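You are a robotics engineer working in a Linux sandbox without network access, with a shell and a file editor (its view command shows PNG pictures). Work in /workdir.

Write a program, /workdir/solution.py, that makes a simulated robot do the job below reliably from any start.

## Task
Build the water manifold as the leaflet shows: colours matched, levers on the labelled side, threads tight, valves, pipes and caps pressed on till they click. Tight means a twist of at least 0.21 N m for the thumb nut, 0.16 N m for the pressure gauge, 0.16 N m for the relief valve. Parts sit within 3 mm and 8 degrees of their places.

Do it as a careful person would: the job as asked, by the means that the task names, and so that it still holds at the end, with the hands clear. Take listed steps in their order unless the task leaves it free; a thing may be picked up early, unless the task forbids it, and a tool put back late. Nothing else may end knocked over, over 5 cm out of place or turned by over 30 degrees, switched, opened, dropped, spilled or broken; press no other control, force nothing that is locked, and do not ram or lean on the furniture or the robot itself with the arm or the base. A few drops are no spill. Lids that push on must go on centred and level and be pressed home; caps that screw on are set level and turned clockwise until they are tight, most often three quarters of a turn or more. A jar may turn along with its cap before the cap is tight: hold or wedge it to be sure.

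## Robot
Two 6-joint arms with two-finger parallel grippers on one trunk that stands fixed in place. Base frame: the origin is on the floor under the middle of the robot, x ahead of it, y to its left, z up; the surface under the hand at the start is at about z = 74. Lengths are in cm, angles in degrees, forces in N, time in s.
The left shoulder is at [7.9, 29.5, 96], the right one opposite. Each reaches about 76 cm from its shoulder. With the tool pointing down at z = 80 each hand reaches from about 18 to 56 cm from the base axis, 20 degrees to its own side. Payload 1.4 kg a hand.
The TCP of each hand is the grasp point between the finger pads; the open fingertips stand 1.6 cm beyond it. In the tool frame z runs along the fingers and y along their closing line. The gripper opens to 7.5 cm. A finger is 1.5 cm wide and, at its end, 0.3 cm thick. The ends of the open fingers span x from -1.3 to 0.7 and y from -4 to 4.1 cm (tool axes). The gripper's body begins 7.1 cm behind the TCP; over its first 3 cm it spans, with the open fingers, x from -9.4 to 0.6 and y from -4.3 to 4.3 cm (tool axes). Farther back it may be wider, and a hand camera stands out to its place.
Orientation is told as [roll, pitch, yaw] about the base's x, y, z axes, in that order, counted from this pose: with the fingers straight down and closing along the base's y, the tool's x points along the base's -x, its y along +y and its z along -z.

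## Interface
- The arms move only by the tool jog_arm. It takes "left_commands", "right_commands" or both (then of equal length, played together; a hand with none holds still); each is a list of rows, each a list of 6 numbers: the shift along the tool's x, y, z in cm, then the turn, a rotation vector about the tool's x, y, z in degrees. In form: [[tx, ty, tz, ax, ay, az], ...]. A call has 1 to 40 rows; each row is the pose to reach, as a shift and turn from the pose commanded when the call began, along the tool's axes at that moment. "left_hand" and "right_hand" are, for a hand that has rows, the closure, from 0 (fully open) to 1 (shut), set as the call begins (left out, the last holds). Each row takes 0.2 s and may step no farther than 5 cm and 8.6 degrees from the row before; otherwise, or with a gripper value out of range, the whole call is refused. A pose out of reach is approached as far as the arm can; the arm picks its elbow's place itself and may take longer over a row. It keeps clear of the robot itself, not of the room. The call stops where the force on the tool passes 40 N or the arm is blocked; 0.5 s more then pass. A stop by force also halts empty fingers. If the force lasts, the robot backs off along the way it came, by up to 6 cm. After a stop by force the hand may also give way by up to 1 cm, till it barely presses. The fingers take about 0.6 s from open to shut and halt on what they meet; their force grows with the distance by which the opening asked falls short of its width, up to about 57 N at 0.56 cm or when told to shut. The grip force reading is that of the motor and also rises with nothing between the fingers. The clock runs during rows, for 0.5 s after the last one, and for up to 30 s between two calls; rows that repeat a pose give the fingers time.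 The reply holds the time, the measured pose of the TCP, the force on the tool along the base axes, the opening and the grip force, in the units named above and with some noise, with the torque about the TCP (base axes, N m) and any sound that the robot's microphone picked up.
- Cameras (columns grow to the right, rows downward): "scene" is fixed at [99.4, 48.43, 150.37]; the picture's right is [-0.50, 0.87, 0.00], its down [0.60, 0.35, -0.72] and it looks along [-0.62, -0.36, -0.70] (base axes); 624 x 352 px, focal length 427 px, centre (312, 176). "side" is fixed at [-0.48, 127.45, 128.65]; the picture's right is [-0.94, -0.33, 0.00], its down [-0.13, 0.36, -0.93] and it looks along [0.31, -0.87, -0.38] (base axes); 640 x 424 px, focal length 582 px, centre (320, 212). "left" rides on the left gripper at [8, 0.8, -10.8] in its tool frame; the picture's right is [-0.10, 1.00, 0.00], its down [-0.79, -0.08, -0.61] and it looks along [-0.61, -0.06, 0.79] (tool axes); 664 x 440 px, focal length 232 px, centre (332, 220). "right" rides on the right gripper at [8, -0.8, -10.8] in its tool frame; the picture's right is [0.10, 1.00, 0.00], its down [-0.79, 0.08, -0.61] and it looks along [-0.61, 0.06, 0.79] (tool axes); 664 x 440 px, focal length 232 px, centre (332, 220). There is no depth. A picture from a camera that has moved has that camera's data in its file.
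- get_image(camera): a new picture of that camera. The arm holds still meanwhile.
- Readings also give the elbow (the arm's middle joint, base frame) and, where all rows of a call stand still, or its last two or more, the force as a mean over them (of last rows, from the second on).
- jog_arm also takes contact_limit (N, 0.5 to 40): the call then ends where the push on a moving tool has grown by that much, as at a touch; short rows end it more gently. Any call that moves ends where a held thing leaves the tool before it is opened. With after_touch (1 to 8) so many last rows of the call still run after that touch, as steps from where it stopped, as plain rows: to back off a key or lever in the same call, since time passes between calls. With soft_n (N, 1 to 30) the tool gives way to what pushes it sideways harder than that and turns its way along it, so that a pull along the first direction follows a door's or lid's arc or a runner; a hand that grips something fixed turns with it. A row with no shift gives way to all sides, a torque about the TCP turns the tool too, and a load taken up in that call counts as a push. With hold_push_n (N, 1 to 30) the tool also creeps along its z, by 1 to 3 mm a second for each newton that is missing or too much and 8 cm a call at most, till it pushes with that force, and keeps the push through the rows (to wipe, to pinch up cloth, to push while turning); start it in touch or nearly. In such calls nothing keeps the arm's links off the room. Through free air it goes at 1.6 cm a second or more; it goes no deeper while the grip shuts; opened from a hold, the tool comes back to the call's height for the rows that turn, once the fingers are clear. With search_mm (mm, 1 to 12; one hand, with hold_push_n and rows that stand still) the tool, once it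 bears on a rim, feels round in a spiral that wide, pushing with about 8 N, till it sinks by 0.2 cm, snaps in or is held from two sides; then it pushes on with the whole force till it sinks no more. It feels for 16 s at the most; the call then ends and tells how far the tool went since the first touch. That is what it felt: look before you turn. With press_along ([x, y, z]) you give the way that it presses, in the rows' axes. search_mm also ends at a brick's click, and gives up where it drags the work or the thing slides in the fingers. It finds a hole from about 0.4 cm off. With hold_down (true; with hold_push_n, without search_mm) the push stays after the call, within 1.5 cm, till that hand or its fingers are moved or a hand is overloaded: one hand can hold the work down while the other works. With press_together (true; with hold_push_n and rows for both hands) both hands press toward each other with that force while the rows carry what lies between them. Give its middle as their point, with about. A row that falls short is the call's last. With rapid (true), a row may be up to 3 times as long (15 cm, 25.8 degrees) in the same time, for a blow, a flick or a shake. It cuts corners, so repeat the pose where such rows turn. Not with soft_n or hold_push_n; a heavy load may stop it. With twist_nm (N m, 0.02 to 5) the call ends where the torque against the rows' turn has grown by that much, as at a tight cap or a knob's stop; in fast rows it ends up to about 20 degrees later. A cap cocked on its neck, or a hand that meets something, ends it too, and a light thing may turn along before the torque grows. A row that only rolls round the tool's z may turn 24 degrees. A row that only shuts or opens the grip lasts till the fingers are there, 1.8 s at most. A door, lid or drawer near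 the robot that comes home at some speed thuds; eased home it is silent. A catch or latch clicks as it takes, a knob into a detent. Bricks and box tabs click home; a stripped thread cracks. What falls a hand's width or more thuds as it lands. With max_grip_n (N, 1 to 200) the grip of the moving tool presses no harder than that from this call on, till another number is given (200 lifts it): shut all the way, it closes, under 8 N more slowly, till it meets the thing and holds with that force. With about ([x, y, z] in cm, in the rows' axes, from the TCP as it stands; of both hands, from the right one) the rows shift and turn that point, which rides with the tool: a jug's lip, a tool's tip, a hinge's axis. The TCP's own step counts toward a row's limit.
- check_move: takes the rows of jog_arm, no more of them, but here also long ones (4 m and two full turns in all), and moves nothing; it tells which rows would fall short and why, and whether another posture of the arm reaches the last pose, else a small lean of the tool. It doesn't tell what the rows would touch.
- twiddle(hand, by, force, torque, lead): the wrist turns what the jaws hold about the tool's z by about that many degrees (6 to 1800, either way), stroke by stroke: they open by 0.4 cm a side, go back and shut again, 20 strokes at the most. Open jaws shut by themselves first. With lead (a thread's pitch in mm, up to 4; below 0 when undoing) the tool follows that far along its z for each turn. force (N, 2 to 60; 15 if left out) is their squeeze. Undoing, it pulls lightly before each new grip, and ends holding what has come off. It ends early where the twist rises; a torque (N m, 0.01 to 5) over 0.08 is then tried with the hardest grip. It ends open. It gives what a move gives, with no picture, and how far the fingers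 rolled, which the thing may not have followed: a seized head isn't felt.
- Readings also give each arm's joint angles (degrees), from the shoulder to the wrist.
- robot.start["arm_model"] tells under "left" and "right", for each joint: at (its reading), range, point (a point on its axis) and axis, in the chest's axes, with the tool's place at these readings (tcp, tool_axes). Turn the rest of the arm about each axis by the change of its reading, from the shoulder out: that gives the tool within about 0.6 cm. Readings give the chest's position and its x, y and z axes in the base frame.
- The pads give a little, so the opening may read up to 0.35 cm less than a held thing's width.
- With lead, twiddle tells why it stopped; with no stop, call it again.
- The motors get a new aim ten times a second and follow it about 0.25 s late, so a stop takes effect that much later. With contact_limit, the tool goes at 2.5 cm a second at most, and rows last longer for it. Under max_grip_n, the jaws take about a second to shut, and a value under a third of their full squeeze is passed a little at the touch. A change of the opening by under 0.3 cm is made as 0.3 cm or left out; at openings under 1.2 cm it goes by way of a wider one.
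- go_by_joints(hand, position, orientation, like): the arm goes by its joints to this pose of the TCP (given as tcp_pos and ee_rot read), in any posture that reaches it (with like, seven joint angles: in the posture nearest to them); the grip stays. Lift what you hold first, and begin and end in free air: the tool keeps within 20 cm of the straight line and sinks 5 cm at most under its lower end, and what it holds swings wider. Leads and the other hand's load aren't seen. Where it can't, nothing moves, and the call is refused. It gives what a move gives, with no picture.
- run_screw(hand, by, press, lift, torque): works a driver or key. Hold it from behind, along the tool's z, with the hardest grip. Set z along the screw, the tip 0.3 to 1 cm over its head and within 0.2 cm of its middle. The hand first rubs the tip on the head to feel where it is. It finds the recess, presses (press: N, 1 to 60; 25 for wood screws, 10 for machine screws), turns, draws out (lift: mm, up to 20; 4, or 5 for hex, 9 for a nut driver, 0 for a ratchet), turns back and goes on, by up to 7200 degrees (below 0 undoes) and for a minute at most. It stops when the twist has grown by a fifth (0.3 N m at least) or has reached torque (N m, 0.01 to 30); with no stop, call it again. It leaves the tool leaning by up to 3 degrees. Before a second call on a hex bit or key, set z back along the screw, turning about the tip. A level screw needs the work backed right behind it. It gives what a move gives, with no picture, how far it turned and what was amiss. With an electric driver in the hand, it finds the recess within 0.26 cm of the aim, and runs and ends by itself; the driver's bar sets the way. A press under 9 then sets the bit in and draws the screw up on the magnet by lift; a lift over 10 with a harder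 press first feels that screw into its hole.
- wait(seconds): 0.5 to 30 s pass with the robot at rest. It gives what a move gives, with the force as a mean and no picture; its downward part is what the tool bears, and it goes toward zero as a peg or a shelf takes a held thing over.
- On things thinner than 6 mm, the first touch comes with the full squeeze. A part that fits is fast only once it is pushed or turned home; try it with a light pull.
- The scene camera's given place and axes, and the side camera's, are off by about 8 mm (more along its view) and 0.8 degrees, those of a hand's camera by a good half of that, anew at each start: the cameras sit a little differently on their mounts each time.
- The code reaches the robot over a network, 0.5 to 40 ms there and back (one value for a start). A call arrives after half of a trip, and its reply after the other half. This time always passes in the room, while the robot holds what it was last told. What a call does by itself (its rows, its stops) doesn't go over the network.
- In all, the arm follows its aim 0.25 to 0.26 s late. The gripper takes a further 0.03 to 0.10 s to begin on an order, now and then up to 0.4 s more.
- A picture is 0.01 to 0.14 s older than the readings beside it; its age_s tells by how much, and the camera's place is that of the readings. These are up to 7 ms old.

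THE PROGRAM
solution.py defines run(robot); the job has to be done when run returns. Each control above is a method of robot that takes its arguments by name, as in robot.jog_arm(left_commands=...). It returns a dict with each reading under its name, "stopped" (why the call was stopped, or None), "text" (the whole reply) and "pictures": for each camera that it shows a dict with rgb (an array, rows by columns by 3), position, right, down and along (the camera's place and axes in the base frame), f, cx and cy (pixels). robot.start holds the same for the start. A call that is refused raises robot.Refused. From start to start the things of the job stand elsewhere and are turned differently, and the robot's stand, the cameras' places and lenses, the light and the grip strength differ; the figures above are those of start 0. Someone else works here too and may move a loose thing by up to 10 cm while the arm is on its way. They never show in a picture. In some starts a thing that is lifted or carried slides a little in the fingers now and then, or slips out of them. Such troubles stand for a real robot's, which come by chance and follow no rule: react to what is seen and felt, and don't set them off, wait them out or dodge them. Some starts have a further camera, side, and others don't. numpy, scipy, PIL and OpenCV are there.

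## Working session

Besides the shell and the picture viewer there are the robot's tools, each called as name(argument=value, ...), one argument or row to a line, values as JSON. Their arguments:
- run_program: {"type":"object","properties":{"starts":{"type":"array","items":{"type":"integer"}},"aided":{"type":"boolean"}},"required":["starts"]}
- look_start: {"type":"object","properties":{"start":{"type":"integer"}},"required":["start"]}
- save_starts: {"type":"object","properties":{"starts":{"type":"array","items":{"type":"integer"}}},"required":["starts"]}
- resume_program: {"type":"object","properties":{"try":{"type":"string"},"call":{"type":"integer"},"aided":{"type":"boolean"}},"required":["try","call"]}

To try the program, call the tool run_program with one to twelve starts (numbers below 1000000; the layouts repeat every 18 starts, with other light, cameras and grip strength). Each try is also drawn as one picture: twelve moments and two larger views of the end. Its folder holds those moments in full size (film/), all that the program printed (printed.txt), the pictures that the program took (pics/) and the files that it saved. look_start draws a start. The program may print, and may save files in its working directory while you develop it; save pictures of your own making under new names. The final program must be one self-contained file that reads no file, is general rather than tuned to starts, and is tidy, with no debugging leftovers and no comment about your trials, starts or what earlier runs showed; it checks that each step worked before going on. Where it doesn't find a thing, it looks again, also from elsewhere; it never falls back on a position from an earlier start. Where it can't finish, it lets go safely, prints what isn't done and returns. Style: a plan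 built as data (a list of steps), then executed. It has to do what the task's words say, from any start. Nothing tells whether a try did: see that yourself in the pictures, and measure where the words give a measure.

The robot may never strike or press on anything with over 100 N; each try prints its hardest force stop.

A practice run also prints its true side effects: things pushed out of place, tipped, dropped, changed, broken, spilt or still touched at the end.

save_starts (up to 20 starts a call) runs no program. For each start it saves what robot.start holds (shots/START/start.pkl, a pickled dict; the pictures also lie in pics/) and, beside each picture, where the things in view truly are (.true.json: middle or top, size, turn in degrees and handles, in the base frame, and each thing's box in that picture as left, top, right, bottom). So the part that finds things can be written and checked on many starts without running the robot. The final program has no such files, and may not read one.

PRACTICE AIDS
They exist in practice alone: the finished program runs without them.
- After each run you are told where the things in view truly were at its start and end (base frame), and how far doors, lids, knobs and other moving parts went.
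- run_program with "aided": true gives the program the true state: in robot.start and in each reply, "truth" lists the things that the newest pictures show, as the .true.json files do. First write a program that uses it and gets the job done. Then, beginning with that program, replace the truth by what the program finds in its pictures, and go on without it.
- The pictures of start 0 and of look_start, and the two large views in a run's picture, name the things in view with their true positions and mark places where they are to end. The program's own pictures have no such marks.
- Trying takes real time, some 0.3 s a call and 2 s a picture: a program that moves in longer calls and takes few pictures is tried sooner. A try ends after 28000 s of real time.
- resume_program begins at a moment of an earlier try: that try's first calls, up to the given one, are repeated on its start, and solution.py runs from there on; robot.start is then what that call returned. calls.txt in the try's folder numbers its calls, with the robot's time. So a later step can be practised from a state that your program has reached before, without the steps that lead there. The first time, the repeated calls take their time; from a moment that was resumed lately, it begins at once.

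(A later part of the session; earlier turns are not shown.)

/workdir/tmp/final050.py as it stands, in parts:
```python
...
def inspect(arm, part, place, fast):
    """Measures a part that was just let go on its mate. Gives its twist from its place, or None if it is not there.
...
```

run_program(
  starts=[180,174,175,178,181],
  aided=true,
)

```text
start 180: the program ran to its end; ended at 364 s after 268 calls; force stops 0; side effects: none; picture: runs/050_start180/film.png
truly, at the start (base frame, cm): mounting plate middle [45.5, 4.0, 76.7], turned -90.0 degrees; manifold bar middle [28.7, 3.0, 76.1], turned -82.0 degrees; spacer sleeve middle [34.3, 53.0, 75.1], turned -124.0 degrees; spacer sleeve middle [39.8, 52.7, 75.1], turned 149.0 degrees; thumb nut middle [31.5, 46.4, 75.2], turned -84.0 degrees; thumb nut middle [29.4, 37.6, 75.2], turned 178.0 degrees; blue lever valve middle [56.5, 39.4, 75.0], turned -8.0 degrees; blue pipe middle [48.5, -25.7, 77.8], turned -90.0 degrees; test cap middle [41.0, -20.1, 75.5], turned -90.0 degrees; red lever valve middle [42.7, 43.4, 75.4], turned 85.0 degrees; red pipe middle [45.1, -47.8, 74.9], turned -139.0 degrees; test cap middle [41.0, -25.7, 75.5], turned -90.0 degrees; white lever valve middle [47.5, 28.1, 76.9], turned -90.0 degrees; white pipe middle [48.5, -20.1, 77.8], turned -90.0 degrees; test cap middle [41.0, -31.3, 75.5], turned -90.0 degrees; green lever valve middle [44.7, 38.4, 75.4], turned -9.0 degrees
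truly, at the end (base frame, cm): mounting plate middle [45.5, 4.0, 76.7], turned -90.0 degrees; manifold bar middle [44.2, 4.1, 79.2], turned -90.0 degrees; spacer sleeve middle [45.5, -11.2, 76.0], turned 180.0 degrees; spacer sleeve middle [45.5, 19.2, 76.0], turned 91.0 degrees; thumb nut middle [31.5, 46.4, 75.2], turned -84.0 degrees; thumb nut middle [29.4, 37.6, 75.2], turned 178.0 degrees; blue lever valve middle [56.5, 39.4, 75.0], turned -8.0 degrees; blue pipe middle [48.5, -25.7, 77.8], turned -90.0 degrees; test cap middle [41.0, -20.1, 75.5], turned -90.0 degrees; red lever valve middle [42.7, 43.4, 75.4], turned 85.0 degrees; red pipe middle [45.1, -47.8, 74.9], turned -139.0 degrees; test cap middle [41.0, -25.7, 75.5], turned -90.0 degrees; white lever valve middle [47.5, 28.1, 76.9], turned -90.0 degrees; white pipe middle [48.5, -20.1, 77.8], turned -90.0 degrees; test cap middle [41.0, -31.3, 75.5], turned -90.0 degrees; green lever valve middle [44.7, 38.4, 75.4], turned -9.0 degrees
TEST truth yaw [-82.0] survey heading -169 WRONG
spacer at the far end: the spacer sleeve is not where it was
bar: the manifold bar looks different from near
TEST done ['bar', 'spacer at the far end', 'spacer at the inlet end'] [202]

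start 174: the program ran to its end; ended at 381 s after 280 calls; force stops 0; side effects: none; picture: runs/050_start174/film.png
truly, at the start (base frame, cm): mounting plate middle [40.5, 9.0, 76.7], turned -90.0 degrees; manifold bar middle [26.0, 8.9, 76.1], turned -91.0 degrees; spacer sleeve middle [26.9, 44.3, 75.5], turned -164.0 degrees; spacer sleeve middle [32.9, 42.0, 75.5], turned 178.0 degrees; thumb nut middle [24.7, 34.0, 75.2], turned 126.0 degrees; thumb nut middle [34.0, 35.5, 75.2], turned -90.0 degrees; blue lever valve middle [42.5, 38.7, 76.9], turned -90.0 degrees; blue pipe middle [43.5, -20.7, 77.8], turned -90.0 degrees; test cap middle [36.0, -15.1, 75.5], turned -90.0 degrees; red lever valve middle [42.6, 41.9, 75.6], turned 90.0 degrees; red pipe middle [42.5, -34.3, 75.3], turned 98.0 degrees; test cap middle [34.3, -30.7, 75.5], turned -101.0 degrees; white lever valve middle [42.5, 33.1, 76.9], turned -90.0 degrees; white pipe middle [43.5, -15.1, 77.8], turned -90.0 degrees; test cap middle [36.0, -26.3, 75.5], turned -90.0 degrees; green lever valve middle [52.1, 37.4, 75.0], turned -9.0 degrees
truly, at the end (base frame, cm): mounting plate middle [40.5, 9.0, 76.7], turned -90.0 degrees; manifold bar middle [39.3, 9.1, 79.2], turned -90.0 degrees; spacer sleeve middle [40.6, -6.2, 76.0], turned 73.0 degrees; spacer sleeve middle [40.5, 24.2, 76.0], turned 148.0 degrees; thumb nut middle [24.7, 34.0, 75.2], turned 126.0 degrees; thumb nut middle [34.0, 35.5, 75.2], turned -90.0 degrees; blue lever valve middle [42.5, 38.7, 76.9], turned -90.0 degrees; blue pipe middle [43.5, -20.7, 77.8], turned -90.0 degrees; test cap middle [36.0, -15.1, 75.5], turned -90.0 degrees; red lever valve middle [42.6, 41.9, 75.6], turned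 90.0 degrees; red pipe middle [42.5, -34.3, 75.3], turned 98.0 degrees; test cap middle [34.3, -30.7, 75.5], turned -101.0 degrees; white lever valve middle [42.5, 33.1, 76.9], turned -90.0 degrees; white pipe middle [43.5, -15.1, 77.8], turned -90.0 degrees; test cap middle [36.0, -26.3, 75.5], turned -90.0 degrees; green lever valve middle [52.1, 37.4, 75.0], turned -9.0 degrees
TEST truth yaw [-91.0] survey heading 178 WRONG
bar: the manifold bar looks different from near
bar: the manifold bar slipped out of the left hand
TEST done ['bar', 'spacer at the far end', 'spacer at the inlet end'] [210]

start 175: the program ran to its end; ended at 345 s after 257 calls; force stops 0; side effects: none; picture: runs/050_start175/film.png
truly, at the start (base frame, cm): mounting plate middle [45.5, -1.0, 76.7], turned -90.0 degrees; manifold bar middle [28.4, -1.8, 76.1], turned -83.0 degrees; spacer sleeve middle [41.1, 37.4, 75.5], turned -134.0 degrees; spacer sleeve middle [33.5, 33.3, 75.5], turned -91.0 degrees; thumb nut middle [38.9, 47.7, 74.8], turned -107.0 degrees; thumb nut middle [39.0, 25.5, 75.2], turned -90.0 degrees; blue lever valve middle [56.3, 41.6, 75.0], turned -3.0 degrees; blue pipe middle [48.5, -30.7, 77.8], turned -90.0 degrees; test cap middle [41.0, -25.1, 75.5], turned -90.0 degrees; red lever valve middle [45.7, 35.0, 75.5], turned -1.0 degrees; red pipe middle [50.9, -47.4, 74.9], turned -87.0 degrees; test cap middle [31.9, -25.8, 75.5], turned 7.0 degrees; white lever valve middle [47.5, 23.1, 76.9], turned -90.0 degrees; white pipe middle [48.5, -25.1, 77.8], turned -90.0 degrees; test cap middle [41.0, -36.3, 75.5], turned -90.0 degrees; green lever valve middle [56.7, 31.1, 75.0], turned -3.0 degrees
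truly, at the end (base frame, cm): mounting plate middle [45.5, -1.0, 76.7], turned -90.0 degrees; manifold bar middle [44.2, -1.1, 79.2], turned -90.0 degrees; spacer sleeve middle [45.5, -16.3, 76.0], turned 162.0 degrees; spacer sleeve middle [45.5, 14.3, 76.0], turned -122.0 degrees; thumb nut middle [38.9, 47.7, 74.8], turned -107.0 degrees; thumb nut middle [39.0, 25.5, 75.2], turned -90.0 degrees; blue lever valve middle [56.3, 41.6, 75.0], turned -3.0 degrees; blue pipe middle [48.5, -30.7, 77.8], turned -90.0 degrees; test cap middle [41.0, -25.1, 75.5], turned -90.0 degrees; red lever valve middle [45.7, 35.0, 75.5], turned -1.0 degrees; red pipe middle [50.9, -47.4, 74.9], turned -87.0 degrees; test cap middle [31.9, -25.8, 75.5], turned 7.0 degrees; white lever valve middle [47.5, 23.1, 76.9], turned -90.0 degrees; white pipe middle [48.5, -25.1, 77.8], turned -90.0 degrees; test cap middle [41.0, -36.3, 75.5], turned -90.0 degrees; green lever valve middle [56.7, 31.1, 75.0], turned -3.0 degrees
TEST truth yaw [-83.0] survey heading 5 right
TEST reversed on purpose
bar: the manifold bar looks different from near
TEST done ['bar', 'spacer at the far end', 'spacer at the inlet end'] [196]

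start 178: the program ran to its end; ended at 335 s after 240 calls; force stops 0; side effects: none; picture: runs/050_start178/film.png
truly, at the start (base frame, cm): mounting plate middle [40.5, -1.0, 76.7], turned -90.0 degrees; manifold bar middle [22.9, 0.3, 76.1], turned -98.0 degrees; spacer sleeve middle [36.5, 40.6, 75.5], turned -102.0 degrees; spacer sleeve middle [35.6, 46.9, 75.1], turned -72.0 degrees; thumb nut middle [34.9, 33.6, 75.2], turned -71.0 degrees; thumb nut middle [24.6, 28.9, 75.2], turned 105.0 degrees; blue lever valve middle [45.0, 36.1, 75.6], turned 179.0 degrees; blue pipe middle [43.5, -30.7, 77.8], turned -90.0 degrees; test cap middle [36.0, -25.1, 75.5], turned -90.0 degrees; red lever valve middle [43.5, 42.9, 76.9], turned 160.0 degrees; red pipe middle [30.8, -41.0, 75.3], turned 29.0 degrees; test cap middle [24.7, -24.9, 75.5], turned -115.0 degrees; white lever valve middle [42.5, 23.1, 76.9], turned -90.0 degrees; white pipe middle [43.5, -25.1, 77.8], turned -90.0 degrees; test cap middle [36.0, -36.3, 75.5], turned -90.0 degrees; green lever valve middle [51.1, 35.1, 75.0], turned 168.0 degrees
truly, at the end (base frame, cm): mounting plate middle [40.5, -1.0, 76.7], turned -90.0 degrees; manifold bar middle [39.3, -1.1, 79.2], turned -90.0 degrees; spacer sleeve middle [40.6, 14.2, 76.0], turned -146.0 degrees; spacer sleeve middle [40.5, -16.3, 76.0], turned -175.0 degrees; thumb nut middle [34.9, 33.6, 75.2], turned -71.0 degrees; thumb nut middle [24.6, 28.9, 75.2], turned 105.0 degrees; blue lever valve middle [45.0, 36.1, 75.6], turned 179.0 degrees; blue pipe middle [43.5, -30.7, 77.8], turned -90.0 degrees; test cap middle [36.0, -25.1, 75.5], turned -90.0 degrees; red lever valve middle [43.5, 42.9,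 76.9], turned 160.0 degrees; red pipe middle [30.8, -41.0, 75.3], turned 29.0 degrees; test cap middle [24.7, -24.9, 75.5], turned -115.0 degrees; white lever valve middle [42.5, 23.1, 76.9], turned -90.0 degrees; white pipe middle [43.5, -25.1, 77.8], turned -90.0 degrees; test cap middle [36.0, -36.3, 75.5], turned -90.0 degrees; green lever valve middle [51.1, 35.1, 75.0], turned 168.0 degrees
TEST truth yaw [-98.0] survey heading -7 right
TEST reversed on purpose
bar: the manifold bar looks different from near
TEST done ['bar', 'spacer at the far end', 'spacer at the inlet end'] [179]

start 181: the program ran to its end; ended at 375 s after 275 calls; force stops 0; side effects: none; picture: runs/050_start181/film.png
truly, at the start (base frame, cm): mounting plate middle [35.5, -1.0, 76.7], turned -90.0 degrees; manifold bar middle [19.0, -1.6, 76.1], turned -90.0 degrees; spacer sleeve middle [18.2, 46.2, 75.1], turned 6.0 degrees; spacer sleeve middle [19.4, 41.5, 75.5], turned 74.0 degrees; thumb nut middle [31.3, 40.3, 75.2], turned 115.0 degrees; thumb nut middle [27.3, 32.7, 75.2], turned -155.0 degrees; blue lever valve middle [37.5, 28.7, 76.9], turned -90.0 degrees; blue pipe middle [38.5, -30.7, 77.8], turned -90.0 degrees; test cap middle [31.0, -25.1, 75.5], turned -90.0 degrees; red lever valve middle [36.1, 35.5, 75.4], turned -89.0 degrees; red pipe middle [35.5, -49.4, 74.9], turned -87.0 degrees; test cap middle [26.4, -40.9, 75.5], turned 89.0 degrees; white lever valve middle [37.5, 23.1, 76.9], turned -90.0 degrees; white pipe middle [38.5, -25.1, 77.8], turned -90.0 degrees; test cap middle [31.0, -36.3, 75.5], turned -90.0 degrees; green lever valve middle [49.3, 37.7, 75.0], turned 16.0 degrees
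truly, at the end (base frame, cm): mounting plate middle [35.5, -1.0, 76.7], turned -90.0 degrees; manifold bar middle [34.4, -0.9, 79.2], turned -90.0 degrees; spacer sleeve middle [35.6, -16.3, 76.0], turned 86.0 degrees; spacer sleeve middle [35.5, 14.1, 76.0], turned 20.0 degrees; thumb nut middle [31.3, 40.3, 75.2], turned 115.0 degrees; thumb nut middle [27.3, 32.7, 75.2], turned -155.0 degrees; blue lever valve middle [37.5, 28.7, 76.9], turned -90.0 degrees; blue pipe middle [38.5, -30.7, 77.8], turned -90.0 degrees; test cap middle [31.0, -25.1, 75.5], turned -90.0 degrees; red lever valve middle [36.1, 35.5, 75.4], turned -89.0 degrees; red pipe middle [35.5, -49.4, 74.9], turned -87.0 degrees; test cap middle [26.4, -40.9, 75.5], turned 89.0 degrees; white lever valve middle [37.5, 23.1, 76.9], turned -90.0 degrees; white pipe middle [38.5, -25.1, 77.8], turned -90.0 degrees; test cap middle [31.0, -36.3, 75.5], turned -90.0 degrees; green lever valve middle [49.3, 37.7, 75.0], turned 16.0 degrees
TEST truth yaw [-90.0] survey heading 6 right
TEST reversed on purpose
bar: the manifold bar looks different from near
TEST done ['bar', 'spacer at the far end', 'spacer at the inlet end'] [212]
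```

```bash
cd /workdir && cp tmp/final050.py solution.py && cp solution.py final.py && ./py -c "
import solution, inspect
print(inspect.getsource(solution.run)); print(len(solution.PLAN),'steps')" && grep -n "TEST\|truth\|open(\|pickle\|import os" solution.py; python3 -m pyflakes solution.py 2>/dev/null; head -c $(stat -c %s solution.py) runs/050_start180/solution.py | cmp - solution.py && echo "same as tested body"; diff tmp/final049.py solution.py | grep -c '^[<>]'; sed -n 284,310p solution.py
```

```text
def run(robot):
    job = Job(robot)
    try:
        job.prepare()
        for step in PLAN:
            job.do(step)
    except FAULTS as trouble:
        print(f"Giving up: {trouble}")
    job.finish()
    left = [task.name for step in PLAN for task in step if task.name not in job.done]
    print(f"Not done: {', '.join(left)}" if left else "The manifold is built.")

10 steps
same as tested body
31
PLATE = [box(GREY, (-PLATE_WIDTH / 2, PLATE_WIDTH / 2), (-PLATE_LENGTH / 2, PLATE_LENGTH / 2),
             (PLATE_TOP - 0.1, PLATE_TOP))]
STUDS = [lathe(SHINY, (0.78, PLATE_TOP), (0.78, STUD_TOP), sides=12, at=pose(Y * y)) for y in (STUD_SPAN, -STUD_SPAN)]
INLET_SEAT, HALF_TURN = pose((0, 11.3, 1.3), about(Y, -90 * DEG)), pose(rotation=about(Z, math.pi))


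def inlet_at(seat):
    return [lathe(BRASS, (2.15, 1.25), (2.15, 2.1), sides=6, phase=30 * DEG, at=seat),
            lathe(BRASS, (1.72, 2.1), (1.72, 3.68), (1.52, 3.78), at=seat)]


INLET = Kind("inlet", inlet_at(np.eye(4)))
BAR_BLOCK = [
    box(SHINY, (-1.24, 1.24), (-12.85, 12.85), (0, BAR_TOP - 0.05)),
    box(BRIGHT, (-1.25, 1.25), (-12.86, 12.86), (BAR_TOP - 0.05, BAR_TOP)),
    box(SHINY, (-1.24, 1.24), (-16.59, 16.59), (0, TAB - 0.03)),
    *[box(BRIGHT, (-1.25, 1.25), (12.86 * k, 16.6 * k), (TAB - 0.03, TAB)) for k in (1, -1)]]
BAR_OUTLETS = [
    *[lathe(BRASS, (1.08, BAR_TOP), (1.08, STUB_TOP - 0.08), (0.92, STUB_TOP), at=pose(Y * y))
      for y in (STUB_SPAN, -STUB_SPAN)],
    *[lathe(COPPER, (1.47, BAR_TOP), (1.47, PORT_TOP - 0.08), (1.31, PORT_TOP), at=pose(Y * y)) for y in PORTS]]
BAR = Kind(
    "manifold bar", BAR_BLOCK + inlet_at(INLET_SEAT) + BAR_OUTLETS,
    [Grip(3.7, 5.97, 0.65, (0, 180), leans=(0, 30)), Grip(3.9, 5.97, 0.6, (0, 180), cost=0.5, leans=(20, 30))],
    keyed=True, weight=5.6)
SPACER = Kind("spacer sleeve", [lathe(BLACK, (2.17, 0), (2.17, 2.2))], [Grip(1.3, 2.17, 0.7)], [(90, 0)])
NUT_COLLAR = 0.58
```

View /workdir/runs/050_start174/film.png

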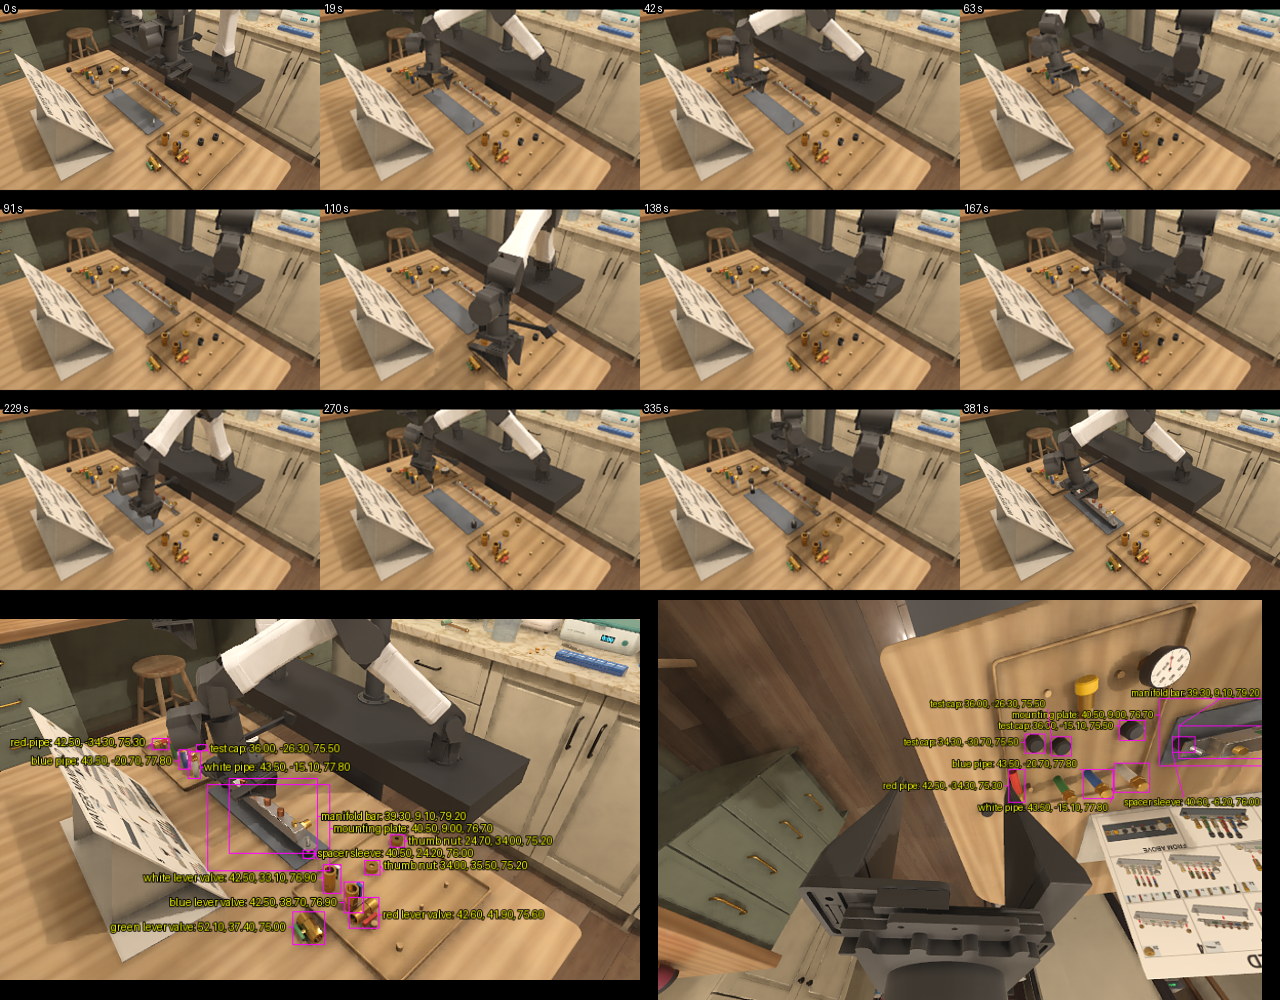

